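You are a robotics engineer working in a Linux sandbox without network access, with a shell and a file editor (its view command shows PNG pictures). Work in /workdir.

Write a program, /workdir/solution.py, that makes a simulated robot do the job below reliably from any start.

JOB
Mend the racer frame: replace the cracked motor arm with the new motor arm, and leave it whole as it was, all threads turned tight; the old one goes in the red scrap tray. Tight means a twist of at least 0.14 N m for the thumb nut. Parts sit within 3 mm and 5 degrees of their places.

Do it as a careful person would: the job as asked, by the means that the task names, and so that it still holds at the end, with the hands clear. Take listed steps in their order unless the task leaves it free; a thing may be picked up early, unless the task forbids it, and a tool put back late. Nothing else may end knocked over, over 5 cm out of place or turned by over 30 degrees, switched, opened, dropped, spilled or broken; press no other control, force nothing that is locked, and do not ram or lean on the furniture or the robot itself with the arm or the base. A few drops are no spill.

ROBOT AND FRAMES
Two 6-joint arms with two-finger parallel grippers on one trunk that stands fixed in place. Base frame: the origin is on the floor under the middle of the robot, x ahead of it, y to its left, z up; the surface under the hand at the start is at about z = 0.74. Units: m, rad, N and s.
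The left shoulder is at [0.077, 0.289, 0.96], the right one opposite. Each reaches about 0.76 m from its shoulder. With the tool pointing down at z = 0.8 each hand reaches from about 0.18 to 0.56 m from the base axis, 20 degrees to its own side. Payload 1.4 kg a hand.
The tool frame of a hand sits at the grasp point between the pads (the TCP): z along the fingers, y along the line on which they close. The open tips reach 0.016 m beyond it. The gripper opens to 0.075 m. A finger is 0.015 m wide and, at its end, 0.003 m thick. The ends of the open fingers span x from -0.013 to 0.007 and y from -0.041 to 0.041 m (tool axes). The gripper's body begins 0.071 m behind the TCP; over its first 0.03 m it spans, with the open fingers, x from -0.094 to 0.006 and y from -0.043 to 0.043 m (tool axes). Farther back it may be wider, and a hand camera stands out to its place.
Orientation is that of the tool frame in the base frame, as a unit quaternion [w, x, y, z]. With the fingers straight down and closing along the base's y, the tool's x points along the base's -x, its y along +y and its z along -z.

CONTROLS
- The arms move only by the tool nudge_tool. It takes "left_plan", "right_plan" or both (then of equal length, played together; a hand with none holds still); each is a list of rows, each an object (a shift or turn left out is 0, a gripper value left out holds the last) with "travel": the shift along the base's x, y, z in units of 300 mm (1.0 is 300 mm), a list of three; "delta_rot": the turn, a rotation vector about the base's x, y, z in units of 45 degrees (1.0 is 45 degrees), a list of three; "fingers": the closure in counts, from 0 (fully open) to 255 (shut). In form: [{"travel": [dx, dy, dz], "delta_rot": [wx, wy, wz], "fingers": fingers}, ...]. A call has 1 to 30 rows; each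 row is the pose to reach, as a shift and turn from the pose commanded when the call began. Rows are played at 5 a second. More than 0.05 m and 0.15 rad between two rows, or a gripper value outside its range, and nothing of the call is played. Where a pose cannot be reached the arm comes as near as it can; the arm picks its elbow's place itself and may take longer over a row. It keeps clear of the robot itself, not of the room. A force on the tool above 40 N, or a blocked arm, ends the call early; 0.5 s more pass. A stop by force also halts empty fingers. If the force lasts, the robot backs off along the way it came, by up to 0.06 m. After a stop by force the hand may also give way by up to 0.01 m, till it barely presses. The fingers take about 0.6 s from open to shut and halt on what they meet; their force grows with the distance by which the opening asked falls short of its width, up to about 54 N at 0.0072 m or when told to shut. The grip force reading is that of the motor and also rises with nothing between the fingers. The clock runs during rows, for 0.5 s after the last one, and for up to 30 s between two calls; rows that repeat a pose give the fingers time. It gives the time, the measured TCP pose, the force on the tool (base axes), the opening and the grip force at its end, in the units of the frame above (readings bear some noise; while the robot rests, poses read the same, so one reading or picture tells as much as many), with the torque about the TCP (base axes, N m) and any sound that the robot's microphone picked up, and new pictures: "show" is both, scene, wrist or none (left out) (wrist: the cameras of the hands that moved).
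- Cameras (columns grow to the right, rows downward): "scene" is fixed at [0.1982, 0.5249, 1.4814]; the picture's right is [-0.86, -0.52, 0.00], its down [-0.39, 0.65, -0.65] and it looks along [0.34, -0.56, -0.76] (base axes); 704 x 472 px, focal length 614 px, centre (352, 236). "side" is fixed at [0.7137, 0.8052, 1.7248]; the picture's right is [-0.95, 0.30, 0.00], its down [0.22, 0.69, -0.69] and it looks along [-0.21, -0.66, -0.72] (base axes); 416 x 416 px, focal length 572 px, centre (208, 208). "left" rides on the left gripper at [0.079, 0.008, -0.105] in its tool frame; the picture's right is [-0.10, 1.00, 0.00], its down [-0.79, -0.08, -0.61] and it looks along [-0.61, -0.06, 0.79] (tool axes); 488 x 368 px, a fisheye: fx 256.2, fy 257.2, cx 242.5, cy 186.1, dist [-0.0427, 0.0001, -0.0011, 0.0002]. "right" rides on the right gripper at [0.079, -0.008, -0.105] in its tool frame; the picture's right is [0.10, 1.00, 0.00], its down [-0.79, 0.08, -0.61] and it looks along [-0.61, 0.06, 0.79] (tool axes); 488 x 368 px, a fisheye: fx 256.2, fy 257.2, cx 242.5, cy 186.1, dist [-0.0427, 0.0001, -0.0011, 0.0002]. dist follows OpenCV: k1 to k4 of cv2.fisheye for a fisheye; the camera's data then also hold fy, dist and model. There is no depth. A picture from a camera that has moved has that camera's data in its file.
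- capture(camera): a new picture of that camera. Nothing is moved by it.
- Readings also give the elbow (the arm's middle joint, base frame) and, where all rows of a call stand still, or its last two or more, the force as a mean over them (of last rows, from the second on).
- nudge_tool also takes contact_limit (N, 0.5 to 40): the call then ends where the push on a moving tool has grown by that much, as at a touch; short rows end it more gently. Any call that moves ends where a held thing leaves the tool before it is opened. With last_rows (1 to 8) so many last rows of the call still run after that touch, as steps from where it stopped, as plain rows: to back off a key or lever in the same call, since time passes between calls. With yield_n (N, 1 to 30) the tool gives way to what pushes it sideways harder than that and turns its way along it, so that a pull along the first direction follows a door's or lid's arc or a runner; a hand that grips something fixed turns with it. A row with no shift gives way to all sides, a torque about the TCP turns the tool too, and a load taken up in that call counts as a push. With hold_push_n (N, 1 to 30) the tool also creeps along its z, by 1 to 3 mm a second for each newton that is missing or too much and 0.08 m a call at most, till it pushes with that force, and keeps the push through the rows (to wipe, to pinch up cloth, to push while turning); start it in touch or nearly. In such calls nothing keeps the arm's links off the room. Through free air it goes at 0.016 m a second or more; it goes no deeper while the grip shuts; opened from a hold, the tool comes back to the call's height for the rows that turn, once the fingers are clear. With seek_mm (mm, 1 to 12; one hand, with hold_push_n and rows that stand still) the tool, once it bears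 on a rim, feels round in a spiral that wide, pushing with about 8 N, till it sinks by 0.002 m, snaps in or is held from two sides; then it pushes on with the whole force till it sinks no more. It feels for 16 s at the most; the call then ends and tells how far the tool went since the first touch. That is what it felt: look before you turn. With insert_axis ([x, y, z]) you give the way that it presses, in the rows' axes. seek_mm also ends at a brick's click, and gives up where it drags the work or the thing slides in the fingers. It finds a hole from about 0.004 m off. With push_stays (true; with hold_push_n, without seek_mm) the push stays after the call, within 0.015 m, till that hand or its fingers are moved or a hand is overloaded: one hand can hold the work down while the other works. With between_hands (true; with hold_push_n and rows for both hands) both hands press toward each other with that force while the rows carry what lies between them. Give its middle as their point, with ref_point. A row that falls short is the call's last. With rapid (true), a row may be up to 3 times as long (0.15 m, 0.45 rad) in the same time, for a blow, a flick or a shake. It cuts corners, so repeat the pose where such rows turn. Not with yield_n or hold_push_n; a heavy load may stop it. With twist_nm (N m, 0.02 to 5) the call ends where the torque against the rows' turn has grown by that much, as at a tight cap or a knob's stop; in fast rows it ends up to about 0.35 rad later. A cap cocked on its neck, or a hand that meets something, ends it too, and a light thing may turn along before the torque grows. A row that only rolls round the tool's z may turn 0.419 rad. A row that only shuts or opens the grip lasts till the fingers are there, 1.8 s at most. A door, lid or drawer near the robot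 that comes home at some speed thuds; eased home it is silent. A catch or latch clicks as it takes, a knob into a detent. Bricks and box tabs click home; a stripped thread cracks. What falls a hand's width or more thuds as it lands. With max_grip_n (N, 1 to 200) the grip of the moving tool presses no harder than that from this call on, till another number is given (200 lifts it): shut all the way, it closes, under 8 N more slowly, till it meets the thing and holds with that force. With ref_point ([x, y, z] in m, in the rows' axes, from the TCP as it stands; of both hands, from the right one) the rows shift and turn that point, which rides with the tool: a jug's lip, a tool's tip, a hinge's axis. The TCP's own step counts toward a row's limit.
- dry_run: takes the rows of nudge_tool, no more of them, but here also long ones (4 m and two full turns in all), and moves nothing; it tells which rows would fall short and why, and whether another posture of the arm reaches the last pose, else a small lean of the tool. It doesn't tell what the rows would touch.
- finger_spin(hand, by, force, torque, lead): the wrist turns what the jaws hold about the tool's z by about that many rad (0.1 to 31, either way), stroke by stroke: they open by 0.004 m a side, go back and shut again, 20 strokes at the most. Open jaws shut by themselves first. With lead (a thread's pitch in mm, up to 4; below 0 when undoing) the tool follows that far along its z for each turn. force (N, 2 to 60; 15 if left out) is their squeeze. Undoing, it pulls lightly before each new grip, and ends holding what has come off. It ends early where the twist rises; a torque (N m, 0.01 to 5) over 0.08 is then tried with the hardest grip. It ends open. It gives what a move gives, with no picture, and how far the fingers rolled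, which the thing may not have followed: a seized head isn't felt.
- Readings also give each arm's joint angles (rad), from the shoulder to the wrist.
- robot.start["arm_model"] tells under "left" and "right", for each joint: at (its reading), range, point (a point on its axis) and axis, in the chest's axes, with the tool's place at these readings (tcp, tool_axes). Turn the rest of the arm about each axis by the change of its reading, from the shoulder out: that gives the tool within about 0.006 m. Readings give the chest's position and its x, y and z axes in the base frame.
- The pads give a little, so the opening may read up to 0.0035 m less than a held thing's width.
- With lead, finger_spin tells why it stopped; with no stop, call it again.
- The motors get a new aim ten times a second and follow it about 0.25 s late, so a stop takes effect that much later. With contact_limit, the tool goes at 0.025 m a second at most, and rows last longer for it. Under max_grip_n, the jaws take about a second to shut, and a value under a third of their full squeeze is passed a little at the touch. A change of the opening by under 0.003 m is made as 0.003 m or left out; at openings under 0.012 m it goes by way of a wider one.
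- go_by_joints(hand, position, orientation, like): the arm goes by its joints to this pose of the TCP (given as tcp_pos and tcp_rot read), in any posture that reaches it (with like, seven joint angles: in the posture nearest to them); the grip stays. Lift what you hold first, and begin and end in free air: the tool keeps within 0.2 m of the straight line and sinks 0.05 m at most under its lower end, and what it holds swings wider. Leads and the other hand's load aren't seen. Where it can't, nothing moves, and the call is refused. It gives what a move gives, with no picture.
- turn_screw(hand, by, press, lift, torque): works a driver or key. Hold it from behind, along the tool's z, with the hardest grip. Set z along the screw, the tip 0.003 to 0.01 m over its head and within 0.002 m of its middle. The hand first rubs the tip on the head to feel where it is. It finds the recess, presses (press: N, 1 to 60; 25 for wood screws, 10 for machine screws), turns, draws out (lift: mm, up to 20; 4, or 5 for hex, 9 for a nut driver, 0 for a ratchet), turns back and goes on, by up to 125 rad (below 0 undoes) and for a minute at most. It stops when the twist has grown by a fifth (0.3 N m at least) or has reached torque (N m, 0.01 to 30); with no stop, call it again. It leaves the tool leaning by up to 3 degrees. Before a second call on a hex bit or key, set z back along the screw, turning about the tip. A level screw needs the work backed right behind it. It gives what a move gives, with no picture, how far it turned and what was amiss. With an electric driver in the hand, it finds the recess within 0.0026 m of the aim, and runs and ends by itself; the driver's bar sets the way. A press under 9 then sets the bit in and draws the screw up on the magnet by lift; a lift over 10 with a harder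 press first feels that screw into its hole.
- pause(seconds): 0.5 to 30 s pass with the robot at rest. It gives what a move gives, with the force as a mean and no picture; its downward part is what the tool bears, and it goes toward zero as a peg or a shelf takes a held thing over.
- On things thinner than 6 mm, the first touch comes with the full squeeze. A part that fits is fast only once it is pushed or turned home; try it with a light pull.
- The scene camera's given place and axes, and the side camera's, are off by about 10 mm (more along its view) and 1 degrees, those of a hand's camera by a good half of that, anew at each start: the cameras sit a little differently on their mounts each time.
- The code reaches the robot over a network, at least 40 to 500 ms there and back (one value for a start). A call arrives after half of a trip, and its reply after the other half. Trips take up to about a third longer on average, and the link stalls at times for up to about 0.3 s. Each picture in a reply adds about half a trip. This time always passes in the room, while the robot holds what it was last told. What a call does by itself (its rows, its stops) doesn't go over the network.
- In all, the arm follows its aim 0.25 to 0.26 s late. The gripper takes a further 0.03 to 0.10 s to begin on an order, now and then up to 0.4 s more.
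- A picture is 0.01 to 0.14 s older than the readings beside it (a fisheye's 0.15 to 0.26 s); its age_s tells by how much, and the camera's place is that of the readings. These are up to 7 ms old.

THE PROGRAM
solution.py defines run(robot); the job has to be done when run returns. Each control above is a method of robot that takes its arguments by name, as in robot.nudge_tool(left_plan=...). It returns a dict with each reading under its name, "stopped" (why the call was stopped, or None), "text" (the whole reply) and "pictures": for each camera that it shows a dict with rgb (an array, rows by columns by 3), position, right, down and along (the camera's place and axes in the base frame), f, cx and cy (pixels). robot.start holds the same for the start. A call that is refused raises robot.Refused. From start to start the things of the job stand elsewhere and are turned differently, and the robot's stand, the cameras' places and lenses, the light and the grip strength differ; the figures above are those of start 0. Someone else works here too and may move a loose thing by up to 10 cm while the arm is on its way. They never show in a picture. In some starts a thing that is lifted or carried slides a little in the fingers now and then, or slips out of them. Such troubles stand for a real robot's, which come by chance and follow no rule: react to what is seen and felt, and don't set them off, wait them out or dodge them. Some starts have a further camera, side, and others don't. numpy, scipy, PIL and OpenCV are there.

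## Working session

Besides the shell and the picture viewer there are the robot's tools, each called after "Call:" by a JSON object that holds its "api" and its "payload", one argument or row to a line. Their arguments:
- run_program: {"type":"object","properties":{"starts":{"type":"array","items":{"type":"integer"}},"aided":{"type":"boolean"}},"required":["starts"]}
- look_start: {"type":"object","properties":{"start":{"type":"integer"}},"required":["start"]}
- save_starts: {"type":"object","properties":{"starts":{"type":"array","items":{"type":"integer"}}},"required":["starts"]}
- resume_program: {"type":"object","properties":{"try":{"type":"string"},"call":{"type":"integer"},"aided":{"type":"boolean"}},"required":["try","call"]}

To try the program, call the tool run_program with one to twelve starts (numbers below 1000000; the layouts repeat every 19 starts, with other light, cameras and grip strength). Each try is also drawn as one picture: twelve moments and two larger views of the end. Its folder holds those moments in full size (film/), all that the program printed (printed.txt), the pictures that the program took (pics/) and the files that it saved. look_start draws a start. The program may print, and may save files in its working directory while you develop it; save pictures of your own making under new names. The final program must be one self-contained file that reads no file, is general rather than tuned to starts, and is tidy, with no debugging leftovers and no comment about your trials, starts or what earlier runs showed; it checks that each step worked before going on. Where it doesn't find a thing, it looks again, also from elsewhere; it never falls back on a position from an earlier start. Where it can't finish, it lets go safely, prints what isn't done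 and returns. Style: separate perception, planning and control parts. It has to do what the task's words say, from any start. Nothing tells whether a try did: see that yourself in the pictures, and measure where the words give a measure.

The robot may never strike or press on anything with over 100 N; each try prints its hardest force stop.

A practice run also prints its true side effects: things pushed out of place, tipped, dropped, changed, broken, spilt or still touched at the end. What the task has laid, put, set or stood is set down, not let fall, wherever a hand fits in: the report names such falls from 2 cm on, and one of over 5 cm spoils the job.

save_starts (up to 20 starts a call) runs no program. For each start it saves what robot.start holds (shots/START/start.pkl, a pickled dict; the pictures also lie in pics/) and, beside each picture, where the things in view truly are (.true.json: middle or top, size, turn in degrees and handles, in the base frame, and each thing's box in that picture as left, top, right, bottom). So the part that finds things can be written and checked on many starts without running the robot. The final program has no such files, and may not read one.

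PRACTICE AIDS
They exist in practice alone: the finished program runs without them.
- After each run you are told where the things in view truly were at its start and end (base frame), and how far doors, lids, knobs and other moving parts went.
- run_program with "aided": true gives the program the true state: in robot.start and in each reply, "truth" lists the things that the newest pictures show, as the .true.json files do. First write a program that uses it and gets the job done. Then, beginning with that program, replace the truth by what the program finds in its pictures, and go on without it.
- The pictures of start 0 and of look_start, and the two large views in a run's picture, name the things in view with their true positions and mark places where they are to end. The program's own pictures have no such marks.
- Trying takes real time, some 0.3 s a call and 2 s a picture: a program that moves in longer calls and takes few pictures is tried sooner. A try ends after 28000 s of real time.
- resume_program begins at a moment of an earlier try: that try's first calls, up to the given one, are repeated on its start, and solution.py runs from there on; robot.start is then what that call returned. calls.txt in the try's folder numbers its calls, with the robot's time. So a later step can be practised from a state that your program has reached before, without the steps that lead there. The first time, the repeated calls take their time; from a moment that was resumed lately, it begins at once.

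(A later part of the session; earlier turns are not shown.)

```bash
cd /workdir/dev; cat shapes.py belief.py fit.py find.py
```

```text
MOTOR_AT, PINS_AT, STUDS_AT = 112, (18, 42), (-52, 52)
SEAT_YAWS = [(45 + 90 * k) * DEG for k in range(4)]
ARM_SEATS = [flat_pose(0, 0, 23 * MM, yaw) for yaw in SEAT_YAWS]
PLATE_SEAT = flat_pose(0, 0, 29 * MM)
NUT_SEATS = [flat_pose(x * MM, 0, 33 * MM) for x in STUDS_AT]
THREAD_PITCH, THREAD_TURNS = 1 * MM, 6
TRAY_FLOOR, TRAY_INSIDE = 4 * MM, np.array([88, 58]) * MM
JIG_FLOOR, JIG_OUTSIDE = 6 * MM, np.array([101, 101]) * MM

TABLE_SHAPE = [Block((-1500, 1500), (-1500, 1500), (-20, 0), "table")]
BACKDROP_SHAPE = [Solid(np.array([(x, y, z) for x in (-0.9, 0.9) for y in (-0.9, 0.9) for z in (0.3, 0.31)]), "metal")]
# The jig's sides mirror the table, so only its top face shows.
JIG_SHAPE = [Block((-101.2, 101.2), (-101.2, 101.2), (3.9, 4), "metal"), Block((-36, 36), (-27, 27), (4, 20.5), "unknown"),
             *(Drum(MOTOR_AT * math.cos(yaw), MOTOR_AT * math.sin(yaw), 14.5, (4, 23), "unknown") for yaw in SEAT_YAWS)]
BODY_SHAPE = [Block((-65, 65), (-22, 22), (20.5, 23), "dark"),
              *(Block((0, 49), (-9, 9), (20.5, 23), "dark", yaw) for yaw in SEAT_YAWS),
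              *(Drum(r * math.cos(yaw), r * math.sin(yaw), 1.45, (29, 29.1), "metal") for yaw in SEAT_YAWS for r in PINS_AT),
              *(Drum(x, 0, 5.9, (23, 28.9), "red") for x in STUDS_AT),
              *(Drum(x, 0, 2.4, (28.9, 39.2), "metal") for x in STUDS_AT)]
ARM_SHAPE = [Block((12, MOTOR_AT), (-8, 8), (0, 6), "dark", holes=[(r, 0, 2.9) for r in PINS_AT]),
             Drum(MOTOR_AT, 0, 15, (0, 6), "dark"), Drum(MOTOR_AT, 0, 13, (6, 9.3), "dark"),
             Drum(MOTOR_AT, 0, 14, (9.3, 20.3), "purple"), Drum(MOTOR_AT, 0, 12.5, (20.3, 23.5), "unknown"),
             Drum(MOTOR_AT, 0, 3, (23, 35), "unknown")]
CRACKED_SHAPE = ARM_SHAPE + [Block((47, 69), (-9, 9), (-1, 7), "unknown"), Block((69, 89.6), (-8.5, 8.5), (-0.5, 6.5), "red")]
PLATE_SHAPE = [Block((-65.2, 65.2), (-22, 22), (0, 3.3), "green", holes=[(x, 0, 3.55) for x in STUDS_AT]),
               Block((-16, 16), (-15, 15), (3.3, 20), "green")]
NUT_SHAPE = [Drum(0, 0, 8, (0, 6.5), "unknown"), Drum(0, 0, 10.9, (6.5, 15.6), "shiny"),
             Drum(0, 0, 10.3, (15.6, 16.2), "shiny"), Drum(0, 0, 2.9, (16.1, 16.25), "black")]
# The nut as it shows from any side, with its hub and both ends of its hole.
LOOSE_NUT_SHAPE = [Drum(0, 0, 6.4, (0, 6.5), "shiny"), Drum(0, 0, 10.6, (6.5, 16), "shiny"),
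                   Drum(0, 0, 2.9, (16, 16.1), "black"), Drum(0, 0, 2.9, (-0.1, 0), "black")]
LEAFLET_SHAPE = [Solid(np.array([(x, y, z) for x, z in ((-3, 0), (128, 270), (200, 0)) for y in (-230, 230)]) * MM, "unknown")]
BOX_SHAPE = [Block((-54, 54), (-31.5, 31.5), (0, 32), "unknown")]
TRAY_SHAPE = [Block((-94, 94), (-64.5, 64.5), (0, 3.5), "red"),
              *(Block(xs, (-64.5, 64.5), (0, 28), "red") for xs in ((-94, -88), (88, 94))),
              *(Block((-94, 94), ys, (0, 28), "red") for ys in ((-64.5, -58), (58, 64.5)))]

# Cuts through a finger in the tool's frame, in millimetres: z, near x, far x, thickness.
FINGER_CUTS = [(16, 5.5, -5.3, 2.6), (5, 6, -15.5, 4.1), (-12, 6, -27.6, 7.1), (-46, 6, -64, 21.4)]


def finger_rings(opening, side, grow):
    return [np.array([(x, side * (opening / MM / 2 + y), z + grow) for x, y in
                      ((near + grow, -grow), (near + grow, thick + grow), (far - grow, 2.3), (far - grow, -grow))]) * MM
            for z, near, far, thick in FINGER_CUTS]


def finger_shapes(opening, exact=False):
    """Both fingers in the tool's frame: exact, or grown a little as a cover for what they hide."""
    solids = [Block((-96, 14), (-80, 80), (-80, -44), "unknown")]
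    for side in (-1, 1):
        rings = finger_rings(opening, side, 0.0 if exact else 0.8)
        for low, high in zip(rings, rings[1:]):
            lines = [(low[1], high[1]), (low[3], high[3])] + ([(low[0], low[1]), (low[0], low[3])] if low is rings[0] else [])
            solids.append(Solid(np.vstack([low, high]), "dark" if exact else "unknown", lines if exact else ()))
    return solids


def pairs(points):
    """Points with their mirror images across both level axes."""
    return sorted({(i * x, j * y, z) for x, y, z in points for i in (-1, 1) for j in (-1, 1)})


def ring(radius, z, count=8):
    return [tuple(point) for point in circle(0, 0, z, radius, count)[0]]


@dataclass
class Grip:
    """Where the fingertips take a part, its width there and its height over them, in millimetres."""

    spot: tuple = (0, 0, 0)
    width: float = 0
    height: float = 0
    gap: float = 9  # on each side between it and the open fingers

    @property
    def opening(self):
        return (self.width + 2 * self.gap) * MM


@dataclass
class Fall:
    """How a part may lie after a fall, in millimetres and degrees."""

    shape: list
    look: str  # how its core stands out in a picture
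    core: tuple
    rolls: tuple
    pitches: tuple
    yaw_step: float
    sure: float  # the fit to its pictures that leaves no doubt
    girth: float = 0  # its width at the core, by which it can be rolled upright


@dataclass(eq=False)
class Kind:
    """A kind of thing, in millimetres."""

    name: str
    shape: list
    marks: dict  # spots by which it is recognised from above, by the look they must have
    symmetry: int = 1  # how often it looks the same in a full turn; 0 if it is round
    spine: tuple = (0,)  # places along its x axis that cover its footprint
    holes: tuple = (0,)  # places along its x axis that have to line up when it is fitted
    depth: float = 0  # how far it sinks over its pins or studs
    grip: Grip = field(default_factory=Grip)
    fall: Fall = None


def arm_kind(name, shape, marks):
    fall = Fall(shape + [Drum(MOTOR_AT, 0, 2.5, (23.5, 35), "shiny")], "purple", (MOTOR_AT, 0, 15), (0, -90, 90, -140, 140), (0, -16, 16), 8, 0.5, 28)
    return Kind(name, shape, {"purple": [(MOTOR_AT, 0, 16)], **marks}, 1, (15, 50, 85, 115), PINS_AT, 6, Grip((65, 0, 0), 16, 6), fall)


RACER_MARKS = {"green": pairs([(0, 0, 49), (30, 0, 33), (30, 14, 33), (45, 17, 33), (60, 17, 33)]),
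               "purple": pairs([(79, 79, 39)]),
               "grey": pairs([(35, 35, 29), (0, 50, 6), (25, 80, 6), (85, 30, 6)]),
               "table": pairs([(0, 122, 0), (30, 122, 0), (122, 0, 0), (122, 30, 0)])}
LEAFLET_MARKS = {look: [(x, y, 0) for y in range(-200, 201, 25)] for look, x in (("table", -6), ("not table", 6))}
ARM = arm_kind("motor arm", ARM_SHAPE, {"grey": [(x, 0, 5) for x in (26, 32, 52, 60, 68, 76)],
                                        "table": [(x, y, 0) for x in (15, 35, 55) for y in (-18, 18)] + [(0, 0, 0)]})
CRACKED = arm_kind("cracked motor arm", CRACKED_SHAPE, {"grey": [(x, 0, 5) for x in (20, 26, 32, 38)], "red": [(75, 0, 6), (83, 0, 6)]})
PLATE = Kind("clamp plate", PLATE_SHAPE,
             {"green": pairs([(0, 0, 20), (35, 0, 4), (35, 16, 4), (60, 16, 4)]),
              "not green": pairs([(74, 0, 0), (74, 15, 0), (40, 31, 0), (60, 31, 0)])},
             2, (-55, -20, 20, 55), STUDS_AT, 10.5, Grip((0, 0, 7), 30, 13),
             Fall(PLATE_SHAPE, "green", (0, 0, 5), (0, -20, 20), (0, -15, 15), 10, 0.5))
NUT = Kind("thumb nut", NUT_SHAPE, {"grey": ring(6.5, 16), "black": [(0, 0, 16)], "table": ring(26, 0)}, 0,
           grip=Grip((0, 0, 4), 21, 12), fall=Fall(LOOSE_NUT_SHAPE, "edgy", (0, 0, 9), (0, 54, 90, 180), (0,), 20, 0.3, 21))
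TRAY = Kind("scrap tray", TRAY_SHAPE,
            {"red": pairs([(0, 0, 4), (40, 20, 4), (90, 0, 28), (90, 40, 28), (0, 60, 28), (70, 60, 28)]),
             "not red": pairs([(106, 0, 14), (106, 45, 14), (0, 77, 14), (70, 77, 14)])}, 2)
BOX = Kind("receiver box", BOX_SHAPE,
           {"teal": pairs([(0, 23, 30), (22, 23, 30), (45, 23, 30), (46, 0, 30)]), "not teal": pairs([(62, 15, 30), (30, 40, 30)])}, 2)


class Belief:
    """One joint Gaussian estimate of the errors of the arms and the poses of the cameras and parts."""

    def __init__(self):
        self.nodes, self.doubt = [], np.zeros((0, 0))

    def enrol(self, node, covariance):
        size = len(self.doubt)
        node.span = slice(size, size + len(covariance))
        self.nodes.append(node)
        self.doubt = np.pad(self.doubt, (0, len(covariance)))
        self.loosen(node, covariance)

    def loosen(self, node, covariance):
        self.doubt[node.span, node.span] += covariance

    def restate(self, node, rows):
        """Let a node's error become this linear function of all the errors."""
        self.doubt[node.span] = rows @ self.doubt
        self.doubt[:, node.span] = self.doubt @ rows.T

    def rows(self, node, matrix):
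        out = np.zeros((len(matrix), len(self.doubt)))
        out[:, node.span] = matrix
        return out

    def remember(self):
        return [node.state for node in self.nodes], self.doubt.copy()

    def recall(self, memory, change=None):
        """Go back to a remembered estimate, moved by a change of the errors if one is given."""
        states, doubt = memory
        self.doubt = doubt.copy()
        for node, state in zip(self.nodes, states):
            node.state = state if change is None else node.shifted(state, change[node.span])

    def gain(self, slope, slack):
        return self.doubt @ slope.T @ np.linalg.inv(slope @ self.doubt @ slope.T + slack)

    def explain(self, slope, twist, slack=spread(0.01, 0.01)):
        """The likeliest change of the errors that gives a twist, which depends on them by this slope."""
        return self.gain(slope, slack) @ twist

    def impose(self, slope, values, deviations):
        """Take in measured values that depend on the errors by this slope."""
        gain = self.gain(slope, np.diag(np.square(deviations)))
        self.recall(self.remember(), gain @ values)
        self.doubt -= gain @ slope @ self.doubt


class Body:
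    """A part or a camera: a pose relative to its parent, or to the room if it has none."""

    range_slack = 0.0

    def __init__(self, belief, shape=(), frame=None, parent=None, covariance=np.zeros((6, 6))):
        self.belief, self.shape, self.parent = belief, shape, parent
        self.placed = frame is not None
        self.state = frame if self.placed else np.eye(4)
        belief.enrol(self, covariance)

    @staticmethod
    def shifted(state, twist):
        return state @ pose(twist[:3], turn(twist[3:]))

    @property
    def world(self):
        return self.parent.world @ self.state if self.parent else self.state

    def slope(self):
        """The body's twist in the room for a unit change of each error."""
        own = self.belief.rows(self, adjoint(self.world))
        return own + self.parent.slope() if self.parent else own

    def slope_against(self, other):
        return adjoint(inverse(self.world)) @ (self.slope() - other.slope() if other else self.slope())

    def put(self, frame, covariance, parent=None):
        """Forget what was known of the pose, and assume this one."""
        self.belief.restate(self, self.belief.rows(self, np.zeros((6, 6))))
        self.belief.loosen(self, covariance)
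        self.state, self.parent, self.placed = frame, parent, True

    def attach(self, parent):
        """From now on the body moves with this parent."""
        self.belief.restate(self, self.slope_against(parent))
        self.state, self.parent = inverse(parent.world) @ self.world if parent else self.world, parent

    def loosen(self, covariance, frame=np.eye(4)):
        """Allow for a chance movement, given in a frame that rides with the body."""
        self.belief.loosen(self, adjoint(frame) @ covariance @ adjoint(frame).T)

    def bear_on(self, other, height, point, deviation):
        """Take in that a point of the body lies at this height in another body's frame."""
        relative = inverse(other.world) @ self.world
        slope = np.r_[relative[2, :3], np.cross(point, relative[2, :3])] @ self.slope_against(other)
        self.belief.impose(slope[None], [height - carry(relative, point)[2]], [deviation])


class Part(Body):
    """A body that can be picked up or moved."""

    def __init__(self, belief, kind):
        super().__init__(belief, kind.shape)
        self.kind, self.range_slack = kind, 8 * MM if kind is NUT else 0.0

    @staticmethod
    def along(places):
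        return np.array([(x * MM, 0, 0) for x in places])

    def spine(self):
        return carry(self.world, self.along(self.kind.spine))

    def holes(self):
        return self.along(self.kind.holes)

    def spot(self):
        return carry(self.world, np.array(self.kind.grip.spot) * MM)

    def corners(self):
        return np.vstack([solid.corners for solid in self.kind.fall.shape])

    @property
    def askew(self):
        return tilt_of(self.world) > 4 * DEG

    @property
    def toppled(self):
        return tilt_of(self.world) > 32 * DEG and self.kind.fall.girth > 0

    def within(self, other, half_sizes):
        """Whether the part lies inside a rectangle about another body's middle."""
        return bool((np.abs(carry(inverse(other.world), self.spine())[:, :2]) < half_sizes).all())

    def lose(self):
        """The part is no longer where it was; its last pose stays as a hint."""
        self.attach(None)
        self.placed = False

    def jostle(self, shift, angle):
        """Allow for a chance movement on the level, in millimetres and degrees."""
        self.loosen(flat_spread(shift, angle), pose(self.holes().mean(0)))


EDGE_NOISE = 0.8
MODEL_SLACK = spread(0.1, 0.05)
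WIDE, NEAR = (10, 8, 6, 4, 2.5, 1.5, 1.5), (6, 4, 2.5, 1.5, 1.5)
SEARCH_SIGMAS, SEARCH_STEPS, SEARCH_COUNTS = 4.5, np.array([4.0, 3.0, 3.0]), (3, 16, 20)


class Sighting:
    """A group of bodies in one picture, among others that may hide it: brings the belief in line with its edges."""

    def __init__(self, view, camera, group, others):
        self.view, self.camera, self.belief, self.group = view, camera, camera.belief, group
        self.bodies = group + [body for body in others if body not in group]
        self.agreeing, self.expected = np.zeros((2, len(group)))

    def frames(self, bodies):
        back = inverse(self.camera.world)
        return np.array([back @ body.world for body in bodies])

    def outline(self):
        return Outline(self.view, [body.shape for body in self.bodies], self.frames(self.bodies), len(self.group))

    @property
    def share(self):
        """The share of the expected edges that the last fit found."""
        return self.agreeing.sum() / max(1, self.expected.sum())

    @property
    def worth(self):
        return self.agreeing.sum() * self.share

    def misses(self, body):
        """Whether the last fit failed to find a body of the group that should have shown."""
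        k = self.group.index(body)
        return self.expected[k] >= 12 and self.agreeing[k] < 0.55 * self.expected[k]

    def slack(self, body):
        """How far a fit of the body's outline may be off; a small body's size tells little about its distance."""
        sight = np.r_[unit(carry(inverse(body.world), self.camera.world[:3, 3])), np.zeros(3)]
        return MODEL_SLACK + np.outer(sight, sight) * body.range_slack ** 2

    def guesses(self):
        """Likely changes of the errors under which the picture shows many of the group's edges, the best first."""
        outline, frames = self.outline(), self.frames(self.group)
        outline.thin_out(250)
        if len(outline.points) < 12:
            return
        seen, slope = outline.seen(frames), self.group[0].slope_against(self.camera)
        values, vectors = np.linalg.eigh(slope @ self.belief.doubt @ slope.T)
        twists = vectors * np.sqrt(np.maximum(values, 0))
        shifts, turns = np.split(adjoint(frames[0]) @ twists, 2)
        motions = shifts.T + np.cross(turns.T, seen[:, None])
        flow = (self.view.project(seen[:, None] + 1e-3 * motions) - self.view.project(seen)[:, None]) / 1e-3
        blur, ways = (found[..., -3:] for found in np.linalg.eigh(np.einsum("eic,ejc->ij", flow, flow) / len(seen)))
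        counts = np.minimum(np.round(np.sqrt(np.abs(blur)) * SEARCH_SIGMAS / SEARCH_STEPS), SEARCH_COUNTS)
        grid = np.stack(np.meshgrid(*(np.arange(-n, n + 1) * SEARCH_SIGMAS / max(n, 1) for n in counts)), -1).reshape(-1, 3)
        grid = grid[np.linalg.norm(grid, axis=1) <= SEARCH_SIGMAS]
        trials = grid @ ways.T
        score = outline.support(self.view.project(seen[:, None] + np.einsum("ti,eic->etc", trials, motions))).mean(0)
        score -= 0.003 * (grid ** 2).sum(1)
        for _ in range(3):
            best = score.argmax()
            if score[best] < 0.15:
                return
            yield self.belief.explain(slope, twists @ trials[best])
            score[(grid - grid[best]) ** 2 @ blur < 6 ** 2] = 0

    def fit(self, change, reaches=NEAR):
        """Refine the belief on the group's edges, beginning at a change of the errors."""
        belief, memory = self.belief, self.belief.remember()
        belief.recall(memory, change)
        doubt, trusted = belief.doubt, np.ones(len(self.group), bool)
        for reach in reaches:
            outline = self.outline()
            if not len(outline.points):
                break
            found, clarity = outline.match(self.frames(self.group), reach)
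            slopes = {k: self.group[k].slope_against(self.camera) for k in np.unique(outline.owner) if trusted[k]}
            for _ in range(3):
                gaps, jacobian = outline.gaps(self.frames(self.group), found)
                weights = clarity / (1 + (gaps / (0.3 * reach)) ** 2) / EDGE_NOISE ** 2
                stiffness, pull = np.zeros_like(doubt), np.zeros(len(doubt))
                for k, slope in slopes.items():
                    own = outline.owner == k
                    weighted = jacobian[own].T * weights[own]
                    soften = slope.T @ np.linalg.inv(np.eye(6) + weighted @ jacobian[own] @ self.slack(self.group[k]))
                    stiffness += soften @ weighted @ jacobian[own] @ slope
                    pull += soften @ weighted @ gaps[own]
                doubt = np.linalg.solve(np.eye(len(doubt)) + memory[1] @ stiffness, memory[1])
                change = doubt @ (stiffness @ change - pull)
                belief.recall(memory, change)
            agree = (np.abs(outline.gaps(self.frames(self.group), found)[0]) < 1.0) & (clarity > 0.3)
            self.agreeing, self.expected = (np.bincount(outline.owner, counted, len(self.group)) for counted in (agree, None))
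            trusted = (self.agreeing > 0.4 * self.expected) | (reach > 3)
        belief.doubt = (doubt + doubt.T) / 2

    def confirm(self, changes=None, reaches=NEAR, least=12):
        """Fit from one guess after another. Gives whether one was borne out; if none was, the belief stays."""
        memory = self.belief.remember()
        for change in self.guesses() if changes is None else changes:
            self.fit(change, reaches)
            if self.share > 0.55 and self.agreeing.sum() >= least:
                return True
            self.belief.recall(memory)
        return False
CELL = 3 * MM
WORK_AREA = np.array([[0.12, -0.48], [0.72, 0.63]])


def table_look(view, camera):
    """The table's look in a picture: the commonest bright hue over the work area."""
    spots = np.stack(np.meshgrid(*(np.linspace(low, high, 60) for low, high in WORK_AREA.T), TABLE_HEIGHT), -1)
    pixels = view.project(carry(inverse(camera), spots[:, :, 0]))
    looks = look_of(view.sample(pixels))[view.shows(pixels)]
    looks = looks[(looks[:, 0] > 4.1) & (np.abs(looks[:, 1] - 0.3) < 0.35) & (np.abs(looks[:, 2]) < 0.2)]
    if len(looks) < 30:
        return np.array(LOOKS["table"])
    crowd = (np.abs(looks[:, 1] - looks[:, 1, None]) < 0.04).sum(1)
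    return np.median(looks[np.abs(looks[:, 1] - looks[crowd.argmax(), 1]) < 0.07], axis=0)


class Overhead:
    """A picture seen as from above: how much each spot of the work area looks like each kind of surface."""

    def __init__(self, view, camera, table, covers=()):
        self.view, self.back = view, inverse(camera)
        shade, blue, green = np.moveaxis(look_of(cv2.GaussianBlur(view.rgb, (0, 0), 0.8)) - table, -1, 0)
        plain = ramp(np.abs(green), 0.25, 0.13)
        red = ramp(blue, -0.6, -0.85) * ramp(green, -0.15, -0.3)
        leaf, teal = ramp(green, 0.2, 0.35) * ramp(blue, -0.3, -0.45), ramp(green, 0.25, 0.4) * ramp(blue, -0.45, -0.3)
        wide = np.ones((5, 5))
        bare = plain * ramp(np.abs(blue), 0.17, 0.1) * ramp(shade, -1.2, -0.8)
        self.kinds = {
            "grey": plain * np.maximum(ramp(blue, -0.08, -0.16) * ramp(blue, -0.6, -0.45), ramp(shade, -0.5, -0.9)),
            "black": cv2.dilate(ramp(shade - cv2.blur(shade, (11, 11)), -0.1, -0.35), wide),
            "purple": cv2.blur(cv2.dilate(ramp(green, -0.15, -0.3) * ramp(blue, -0.1, 0.05), wide), (3, 3)),
            "table": bare, "green": leaf, "red": red, "teal": teal}
        self.kinds.update({"not " + kind: 1 - self.kinds[kind] for kind in ("table", "green", "red", "teal")})
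        self.clear = np.ones(shade.shape, np.float32)
        if covers:
            self.clear = cv2.erode(np.isinf(self.render(covers, 4)[0]).astype(np.float32), np.ones((9, 9)))

    def render(self, bodies, step):
        """Depth and material of the bodies at each pixel, worked out at every so many."""
        size = self.view.rgb.shape[1::-1]
        coarse = np.stack(np.meshgrid(*(np.arange(step // 2, side, step) for side in size)), -1)
        hits = first_hits([body.shape for body in bodies], [self.back @ body.world for body in bodies], self.view.rays(coarse.reshape(-1, 2)))
        return [cv2.resize(hit.reshape(coarse.shape[:2]).astype(np.float32), size, interpolation=cv2.INTER_NEAREST) for hit in hits]

    def looks(self, kind, spots, unseen):
        """How much rows of spots look like a kind of surface; those that the picture doesn't show get a given value."""
        pixels = self.view.project(carry(self.back, spots)).astype(np.float32)
        seen = self.view.shows(pixels) * cv2.remap(self.clear, pixels, None, cv2.INTER_LINEAR)
        return (seen * cv2.remap(self.kinds[kind], pixels, None, cv2.INTER_LINEAR) + (1 - seen) * unseen).astype(np.float32)

    def layer(self, kind, xs, ys, height, unseen):
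        return self.looks(kind, np.stack(np.meshgrid(xs, ys, TABLE_HEIGHT + height, indexing="ij"), -1)[:, :, 0], unseen)

    def locate(self, marks, area, yaws, allowed=lambda spots, yaw: True):
        """The pose on the table at which a thing's marks fit best, and how well they do, from 0 to 1."""
        border = math.ceil(max(math.hypot(x, y) for spots in marks.values() for x, y, _ in spots) * MM / CELL)
        xs, ys = (np.arange(low - border * CELL, high + border * CELL, CELL) for low, high in np.transpose(area))
        layers = {(kind, z): self.layer(kind, xs, ys, z * MM, 0.45)
                  for kind, spots in marks.items() for z in {spot[2] for spot in spots}}
        xs, ys = xs[border:-border], ys[border:-border]
        grid = np.stack(np.meshgrid(xs, ys, indexing="ij"), -1)
        best = 0.0, flat_pose(xs[0], ys[0], TABLE_HEIGHT)
        for yaw in yaws:
            score = np.ones(grid.shape[:2], np.float32) * allowed(grid, yaw)
            for kind, spots in marks.items():
                cells = border + np.round(carry(flat_pose(0, 0, 0, yaw), spots) * MM / CELL).astype(int)
                score *= sum(layers[kind, spot[2]][i:i + len(xs), j:j + len(ys)] for spot, (i, j, _) in zip(spots, cells)) / len(spots)
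            score = cv2.blur(score, (3, 3)) / 2 + score / 2
            i, j = np.unravel_index(score.argmax(), score.shape)
            if score[i, j] > best[0]:
                best = float(score[i, j]), flat_pose(xs[i], ys[j], TABLE_HEIGHT, yaw)
        return best
```

```bash
cd /workdir/dev; cat t74.py all.py dbg.py opt.py dv.py sv.py t70.py; ls ../runs/025_start147 | head -50
```

```text
exec(open('/workdir/dev/all.py').read())
import re
run=sys.argv[1]; d=glob.glob(f'/workdir/runs/{run}*')[0]; L=open(d+'/dbg.txt').read().split('\n'); seen=0
lo,hi=int(sys.argv[2]),int(sys.argv[3])
for l in L:
    m=re.match(r'\[(\d+)\]   hunt \[\s*(\S+)\s+(\S+?)\s*\] (\S+) (.*)',l)
    if not m: continue
    n=int(m[1]); spot=np.array([float(m[2]),float(m[3]),750])*MM; reach=0.11 if float(m[4])>0.25 else 0.025
    if not lo<=n<=hi: continue
    G=[]
    for k in (n-2,n-1,n):
        rep,B,name,t,_,truth=state(run,k,True)
        keep=B.views[name]; B.leaflet.placed=False
        if not seen: B.find_leaflet(); LF=B.leaflet.world.copy(); seen=1
        B.leaflet.put(LF,spread(0,0)); G.append(B.glimpse(name))
    lost=[p for p in B.parts if not p.placed and p is not B.box]
    if not lost or lost[0].kind is not NUT: continue
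    part=lost[0]; r=B.hunt(part,G,spot,reach); h=Hunt(part.kind,G,spot,[B.table],[B.table])
    T=[(np.array(t['centre'])*1000-(0,0,740)).round().astype(int) for t in truth if t['name']=='thumb nut']
    print(n,m[4],' '.join('%.2f %s t%.0f a%.1f;'%(a,(carry(f,np.array(part.kind.fall.core)*MM)/MM-(0,0,740)).round().astype(int),tilt_of(f)/DEG,h.aloneness(f)) for a,f in r),'| true',*T,flush=True)
for _f in ('geo','cam','kin','solids','shapes','belief','fit','find','lying','arm','bench','plan','hand','skills','job','dv'): exec(compile(open(f'/workdir/dev/{_f}.py').read(),_f+'.py','exec'))
from mont import mont
def shot(n):
    st=pickle.load(open(f'/workdir/shots/{n}/start.pkl','rb'))
    th=[t for f in glob.glob(f'/workdir/shots/{n}/pics/*.true.json') for t in json.load(open(f))['things']]
    b=[t for t in th if t['name']=='racer body'][0]; a=[t for t in th if t['name']=='motor arm' and t['centre'][2]<0.77][0]; tr=[t for t in th if t['name']=='scrap tray'][0]
    return st,b,a,tr
class Fake:
    Refused=Exception
    def __init__(s,start): s.start=start
_reps={}
def state(run,n,after=True):
    d=glob.glob(f'/workdir/runs/{run}*')[0]
    if d not in _reps:
        f=d+'/start.pkl'
        if not os.path.exists(f): f=pickle.load(open(sorted(glob.glob(d+'/step*.pkl'))[0],'rb'))['start']
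        _reps[d]=Repair(Fake(pickle.load(open(f,'rb'))))
    rep=_reps[d]; b,a,name,t,reaches,P,truth=pickle.load(open(d+'/snaps/%04d.pkl'%n,'rb'))
    unsnap(rep,a if after else b); P['rgb']=cv2.imdecode(P['rgb'],1); B=rep.bench; B.views[name]=View(P)
    return rep,B,name,(None if t is None else B.belief.nodes[t]),reaches,truth
LOG=open('dbg.txt','w',buffering=1)
def dp(*a): print(*a,file=LOG)
class SystemExit_(Exception): pass
class Rec:
    def __init__(s,r): s._r=r; s.start=r.start; s.Refused=r.Refused; s.n=0; s.last=r.start; s.pics={}
    def __getattr__(s,name):
        if name.startswith('_'): raise AttributeError(name)
        def f(**kw):
            o=getattr(s._r,name)(**kw); s.n+=1
            if 'clock' in o or 'truth' in o: s.last=o
            s.pics.update(o.get('pictures',{}))
            if o.get('stopped'): dp('   [%d] STOPPED'%s.n,o['stopped'])
            for l in o['text'].split('\n'):
                if l and ('out of reach' in l or not l.startswith(('left','right','chest','clock','taken'))): dp('   [%d] >'%s.n,l[:300])
            return o
        return f
CENTRES={'motor arm':(69.5,0,17.5),'cracked motor arm':(69.5,0,17.5),'clamp plate':(0,0,10),'thumb nut':(0,0,8),'scrap tray':(0,0,14)}
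def terr(R,part):
    c=carry(part.world,np.array(CENTRES[part.kind.name])*MM); T=[t for t in R.last.get('truth',[]) if t['name']==part.kind.name]
    if not T: return ''
    t=min(T,key=lambda t:np.linalg.norm(t['centre']-c))
    return ' | %s true %s y%.0f t%.0f err %s'%(part.kind.name[:5],(np.array(t['centre'])*1000-(0,0,740)).round().astype(int),t['yaw'],t.get('tilt',0),(c-t['centre'])/MM)
def instrument(R,rep):
    B=rep.bench; os.makedirs('snaps',exist_ok=True)
    def wrap_(cls,name,post):
        old=getattr(cls,name)
        def f(self,*a,**k):
            r=old(self,*a,**k); post(self,r,*a,**k); return r
        setattr(cls,name,f)
    def pre(cls,*ns):
        for name in ns:
            def mk(old,name):
                def f(self,*a,**k):
                    dp('[%d] -- %s'%(R.n,name)); return old(self,*a,**k)
                return f
            setattr(cls,name,mk(getattr(cls,name),name))
    pre(Handler,'seek','close_in','take_hold','draw_out','let_go','set_down','park','offer','rest')
    pre(NutDriver,'start_on_thread','run_down','tighten'); pre(Hand,'wait')
    wrap_(NutDriver,'catch_thread',lambda s,r,*a: dp('    catch ->',r))
    wrap_(Bench,'adopt',lambda s,r,name,part,fr: dp('    adopt',fp(part.world),'parent' if part.parent else '',terr(R,part)))
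    wrap_(Handler,'hunt',lambda s,r,part,spot,d,reach: dp('[%d]   hunt'%R.n,(spot/MM).round()[:2],d,' '.join('%.2f %s t%.0f;'%(a,(carry(f,np.array(part.kind.fall.core)*MM)/MM-(0,0,740)).round().astype(int),tilt_of(f)/DEG) for a,f in r)))
    wrap_(Planner,'any_hold',lambda s,r,part: dp('    any_hold',r and (r.arm.side,round(yaw_of(part.world@r.frame)/DEG),round(r.lean/DEG),round(tilt_of(r.lies()[0])/DEG))))
    old_obs=Bench.observe
    LAST=[]
    wrap_(Sighting,'confirm',lambda s,r,*a,**k: LAST.append(sshow(B,s,r)))
    def obs(self,name,target=None):
        before=snap(rep); LAST.clear(); reaches=None; r=old_obs(self,name,target); load=self.load_of(name); A=self.arms[name]
        s='[%d] %s tip %s w%.1f F%s %s'%(R.n,'ok ' if r else 'BAD',fp(A.world@pose((0,0,0.016),TOOL_DOWN))[:4],A.opening/MM,np.array(R.last.get(name+'_force',[0])),' '.join(LAST))
        if load: s+=' held %s'%fp(inverse(self.body.world)@raised(load.world,0.74))+terr(R,load)
        elif isinstance(target,Part): s+=(' h %.2f'%(target.state[2,3]/MM-33) if target.kind is NUT and target.parent else '')+terr(R,target)
        dp(s)
        P=dict(R.pics[name]); P['rgb']=cv2.imencode('.png',np.asarray(P['rgb']))[1]
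        pickle.dump((before,snap(rep),name,None if target is None else self.belief.nodes.index(target),reaches,P,R.last.get('truth')),open('snaps/%04d.pkl'%R.n,'wb'))
        return r
    Bench.observe=obs
    wrap_(Bench,'search',lambda s,r,name,part,*a,**k: dp('    search',name,part.kind.name,'%.2f'%r[0],fp(r[1])))
    wrap_(Bench,'register',lambda s,r,name: dp('    register',name,r))
    wrap_(Planner,'hold',lambda s,r,*a,**k: dp('    hold',r and (r.arm.side,round(r.heading/DEG),round(r.lean/DEG))))
    wrap_(Planner,'sweep',lambda s,r,*a,**k: dp('    sweep',np.array([r.lean,r.low,r.high])/DEG))
    wrap_(Planner,'parking',lambda s,r,*a,**k: dp('    parking',None if r is None else fp(r)))
    wrap_(Bench,'parting',lambda s,r,*a: dp('[%d] height %.1f racer lift %.1f'%(R.n,r[0]/MM,r[1]/MM),[(t['centre'],t.get('tilt')) for t in R.last.get('truth',[]) if t['name']=='racer body']))
    wrap_(Handler,'offer',lambda s,r,*a: dp('    offer ->',np.array(r)/MM))
    wrap_(NutDriver,'stroke',lambda s,r,*a: dp('      turns %.2f'%s.turns))
    RAW=open('raw.pkl','wb')
    old_play=Hand.play
    def play(self,rows,show='wrist',**k):
        old_play(self,rows,show,**k)
        pickle.dump((R.n,self.side,self.aim_joints,self.arm.joints,{k:v for k,v in self.reply.items() if k not in('pictures','text')}),RAW); RAW.flush()
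        if show=='none': dp('[%d]     T %s F %s w%.1f g%.0f'%(R.n,self.reply[self.side+'_torque'],self.reply[self.side+'_force'],self.arm.opening/MM,self.reply[self.side+'_gripper_force']))
    Hand.play=play
def run(robot):
    R=Rec(robot); first=0; S=None
    if robot.start['clock']>1:
        cands=[pickle.load(open(f,'rb')) for f in sorted(glob.glob('/workdir/runs/*/step*.pkl'),reverse=True)]
        S=[c for c in cands if c['clock']==robot.start['clock'] and c['pos']==robot.start['left_tcp_pos']][0]
        R.start=pickle.load(open(S['start'],'rb')); first=S['k']; R.n=S['n']
    else: pickle.dump(robot.start,open('start.pkl','wb'))
    R.pics.update(R.start['pictures'])
    rep=Repair(R); instrument(R,rep)
    if S: unsnap(rep,S['snap'])
    drops=dict(globals().get('DROPS',{}).get(int(os.getcwd().split('start')[-1]) if 'start' in os.getcwd() else -1,{})); old_travel=Hand.travel
    def travel(self,goal,opening=None):
        if self.hold and k in drops:
            up,dx,dy=drops.pop(k); part=self.hold.part; dp('[%d] INJECT DROP'%R.n)
            if up is None: old_travel(self,goal,opening); up=1
            top=pose((dx*MM,dy*MM,up*MM))@self.arm.world; rows=self.rows_along(between(self.arm.world,raised(top,0.02),0.012))
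            self.hold=None; m=max(1,round(up/12))
            self.play([(j,None if i<m else (part.kind.grip.width+10)*MM) for i,(j,_) in enumerate(rows[:m+2])]+[(rows[m+1][0],None)]*4)
            part.lose()
            rep.handler.refresh(); dp('[%d] DROPPED'%R.n,[(t['name'],t['centre'],t['yaw'],t.get('tilt')) for t in R.last['truth'] if t['name']==part.kind.name])
            self.wait(); dp('[%d] DROPPED'%R.n,[(t['name'],t['centre'],t['yaw'],t.get('tilt')) for t in R.last['truth'] if t['name']==part.kind.name])
            if globals().get('STOP_AT_DROP'): raise SystemExit_()
            raise Setback(f"the {part.kind.name} slipped out of the fingers")
        old_travel(self,goal,opening)
    Hand.travel=travel
    for k,(name,step) in list(enumerate(rep.steps()+[('withdraw',rep.withdraw)]))[first:]:
        if k>=globals().get('STOP',99): return
        for attempt in range(globals().get('TRIES',6)):
            if R.n and 'clock' in R.last: pickle.dump(dict(k=k,n=R.n,clock=R.last['clock'],pos=R.last['left_tcp_pos'],snap=snap(rep),start=S['start'] if S else os.path.abspath('start.pkl')),open('step%04d.pkl'%R.n,'wb'))
            dp('[%d] ==== STEP %d %s'%(R.n,k,name))
            try:
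                step(); break
            except SystemExit_:
                pickle.dump(dict(k=k,n=R.n,clock=R.last['clock'],pos=R.last['left_tcp_pos'],snap=snap(rep),start=S['start'] if S else os.path.abspath('start.pkl')),open('step%04d.pkl'%R.n,'wb')); return
            except (Setback,robot.Refused) as e:
                dp('[%d] SETBACK'%R.n,e); print('[%d] step %d:'%(R.n,k),e)
        else:
            print('NOT DONE',name); return
    print('done',R.n)
TRIES=6
def _drops(n):
    r=np.random.default_rng(n); ks=[(1,5),(2,6),(3,7),(4,8),(5,7),(3,6),(4,5),(6,8)][n%8]
    return {k:(None if r.random()<0.45 else r.uniform(12,45),r.uniform(-8,8),r.uniform(-8,8)) for k in ks}
DROPS={n:_drops(n) for n in range(144,168)}
import pickle,glob,json,time,sys,os
np.set_printoptions(linewidth=220,suppress=True,precision=1)
U=np.array([MM,MM,MM,DEG,DEG,DEG])
def draw(B,name,sc=2,view=None):
    view=view or B.views[name]; bodies=B.things+B.covers(name)
    back=inverse(B.cameras[name].world); fr=np.array([back@b.world for b in bodies]); ol=Outline(view,[b.shape for b in bodies],fr,len(bodies))
    im=cv2.resize((255*(view.rgb[:,:,::-1]/255)**0.8).astype(np.uint8),None,fx=sc,fy=sc,interpolation=cv2.INTER_CUBIC)
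    if len(ol.points):
        f,cl=ol.match(fr,1.5); g=ol.gaps(fr,f)[0]
        for p,gg,c in zip(view.project(ol.seen(fr)),g,cl):
            x,y=np.round((p+.5)*sc-.5).astype(int); im[max(y,0):y+1+(sc>1),max(x,0):x+1+(sc>1)]=(0,255,255) if abs(gg)<1 and c>.3 else (0,0,255)
    return im
def names(B):
    n={B.jig:'jig',B.body:'body',B.plate:'plate',B.spare:'new',B.tray:'tray',B.table:'table'}
    n.update({p:'crk' if p.kind is CRACKED else 'a%d'%k for k,p in enumerate(B.fitted)}); n.update({p:'n%d'%k for k,p in enumerate(B.nuts)})
    return n
def sshow(B,S,ok):
    n=names(B); g=S.group
    s=('' if ok else '!')+('racer' if len(g)>1 else n.get(g[0],'?'))+' %d/%d'%(S.agreeing.sum(),S.expected.sum())
    if len(g)>1: s+=' ('+' '.join('%s %d/%d'%(n[b],a,e) for b,a,e in zip(g,S.agreeing,S.expected) if e and n[b] in ('n0','n1','new','plate','crk'))+')'
    return s
def fp(fr): return np.r_[fr[:3,3]/MM-(0,0,740),yaw_of(fr)/DEG,tilt_of(fr)/DEG]
def snap(rep):
    B=rep.bench; nodes=B.belief.nodes; ix=lambda n: None if n is None else nodes.index(n); H=rep.handler.hands
    return dict(doubt=B.belief.doubt.copy(),nodes=[{k:(ix(v) if k=='parent' else v.name if k=='kind' else v) for k,v in n.__dict__.items() if k in ('state','parent','placed','kind','joints','pictured_joints','read','opening')} for n in nodes],
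      hands={s:(h.aim_joints,h.resting,h.hold and (ix(h.hold.part),h.hold.frame,h.hold.lean,h.hold.rolling and dict(h.hold.grip.__dict__))) for s,h in H.items()},cracked=ix(rep.cracked),seat=rep.seat,turns=[d.turns for d in rep.drivers],sweeps=[d.sweep and (d.sweep.lean,d.sweep.low,d.sweep.high) for d in rep.drivers],squeezing={s:h.squeezing for s,h in H.items()},used=list(rep.handler.planner.used_places),failed=list(rep.handler.planner.failed_tools))
def unsnap(rep,S):
    B=rep.bench; nodes=B.belief.nodes; B.belief.doubt=np.pad(S['doubt'],(0,len(B.belief.doubt)-len(S['doubt']))); K={k.name:k for k in (ARM,CRACKED,NUT,PLATE,TRAY,BOX)}
    for n,d in zip(nodes,S['nodes']):
        for k,v in d.items(): setattr(n,k,(None if v is None else nodes[v]) if k=='parent' else K[v] if k=='kind' else v)
        if 'kind' in d: n.shape=n.kind.shape
    for s,(aim,r,hold) in S['hands'].items():
        h=rep.handler.hands[s]; h.aim_joints,h.resting=aim,r; h.hold=hold and (Hold.upright(h.arm,nodes[hold[0]],*hold[1:]) if len(hold)==3 else Hold(h.arm,nodes[hold[0]],hold[1],hold[2],Grip(**hold[3]) if hold[3] else nodes[hold[0]].kind.grip))
    rep.cracked=None if S['cracked'] is None else nodes[S['cracked']]; rep.seat=S['seat']
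    for d,t in zip(rep.drivers,S.get('turns',(0,0))): d.turns=t
    for d,t in zip(rep.drivers,S.get('sweeps',(None,None))): d.sweep=t and Sweep(*t)
    rep.handler.planner.used_places=list(S.get('used',[])); rep.handler.planner.failed_tools=list(S.get('failed',[]))
    for s,q in S.get('squeezing',{}).items(): rep.handler.hands[s].squeezing=q
exec(open('/workdir/dev/all.py').read())
ims=[]
for n in sys.argv[2:]:
    rep,B,name,*_=state(sys.argv[1],abs(int(n)),int(n)>0); im=draw(B,name,2 if len(sys.argv)<5 else 1); cv2.putText(im,n,(5,20),0,0.7,(255,255,255),2); ims.append(im)
c=2 if len(ims) in (2,4) else 3
while len(ims)%c and len(ims)>1: ims.append(ims[0]*0)
cv2.imwrite('/workdir/v/s.png',np.vstack([np.hstack(ims[i:i+c]) for i in range(0,len(ims),c)]))
exec(open('/workdir/dev/all.py').read())
run=sys.argv[1]; ns=[int(a) for a in sys.argv[2:]]
ims=[];ims2=[]
for n in ns:
    rep,B,name,*_=state(run,n,True); g=B.glimpse(name); im=draw(B,name,1); cv2.putText(im,str(n),(5,20),0,0.7,(255,255,255),2); ims.append(im)
    s=np.clip(np.linalg.norm(g.grain[1],axis=-1)*300,0,255).astype(np.uint8); ims2.append(np.dstack([s]*3))
cv2.imwrite('/workdir/v/s.png',np.vstack([np.hstack(ims),np.hstack(ims2)]))
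calls.txt
dbg.txt
film
film.png
pics
printed.txt
raw.pkl
snaps
solution.py
start.pkl
step0043.pkl
step0087.pkl
step0110.pkl
step0133.pkl
step0291.pkl
step0313.pkl
step0326.pkl
step0386.pkl
step0446.pkl
step0562.pkl
step0584.pkl
step0643.pkl
step0661.pkl
step0745.pkl
```

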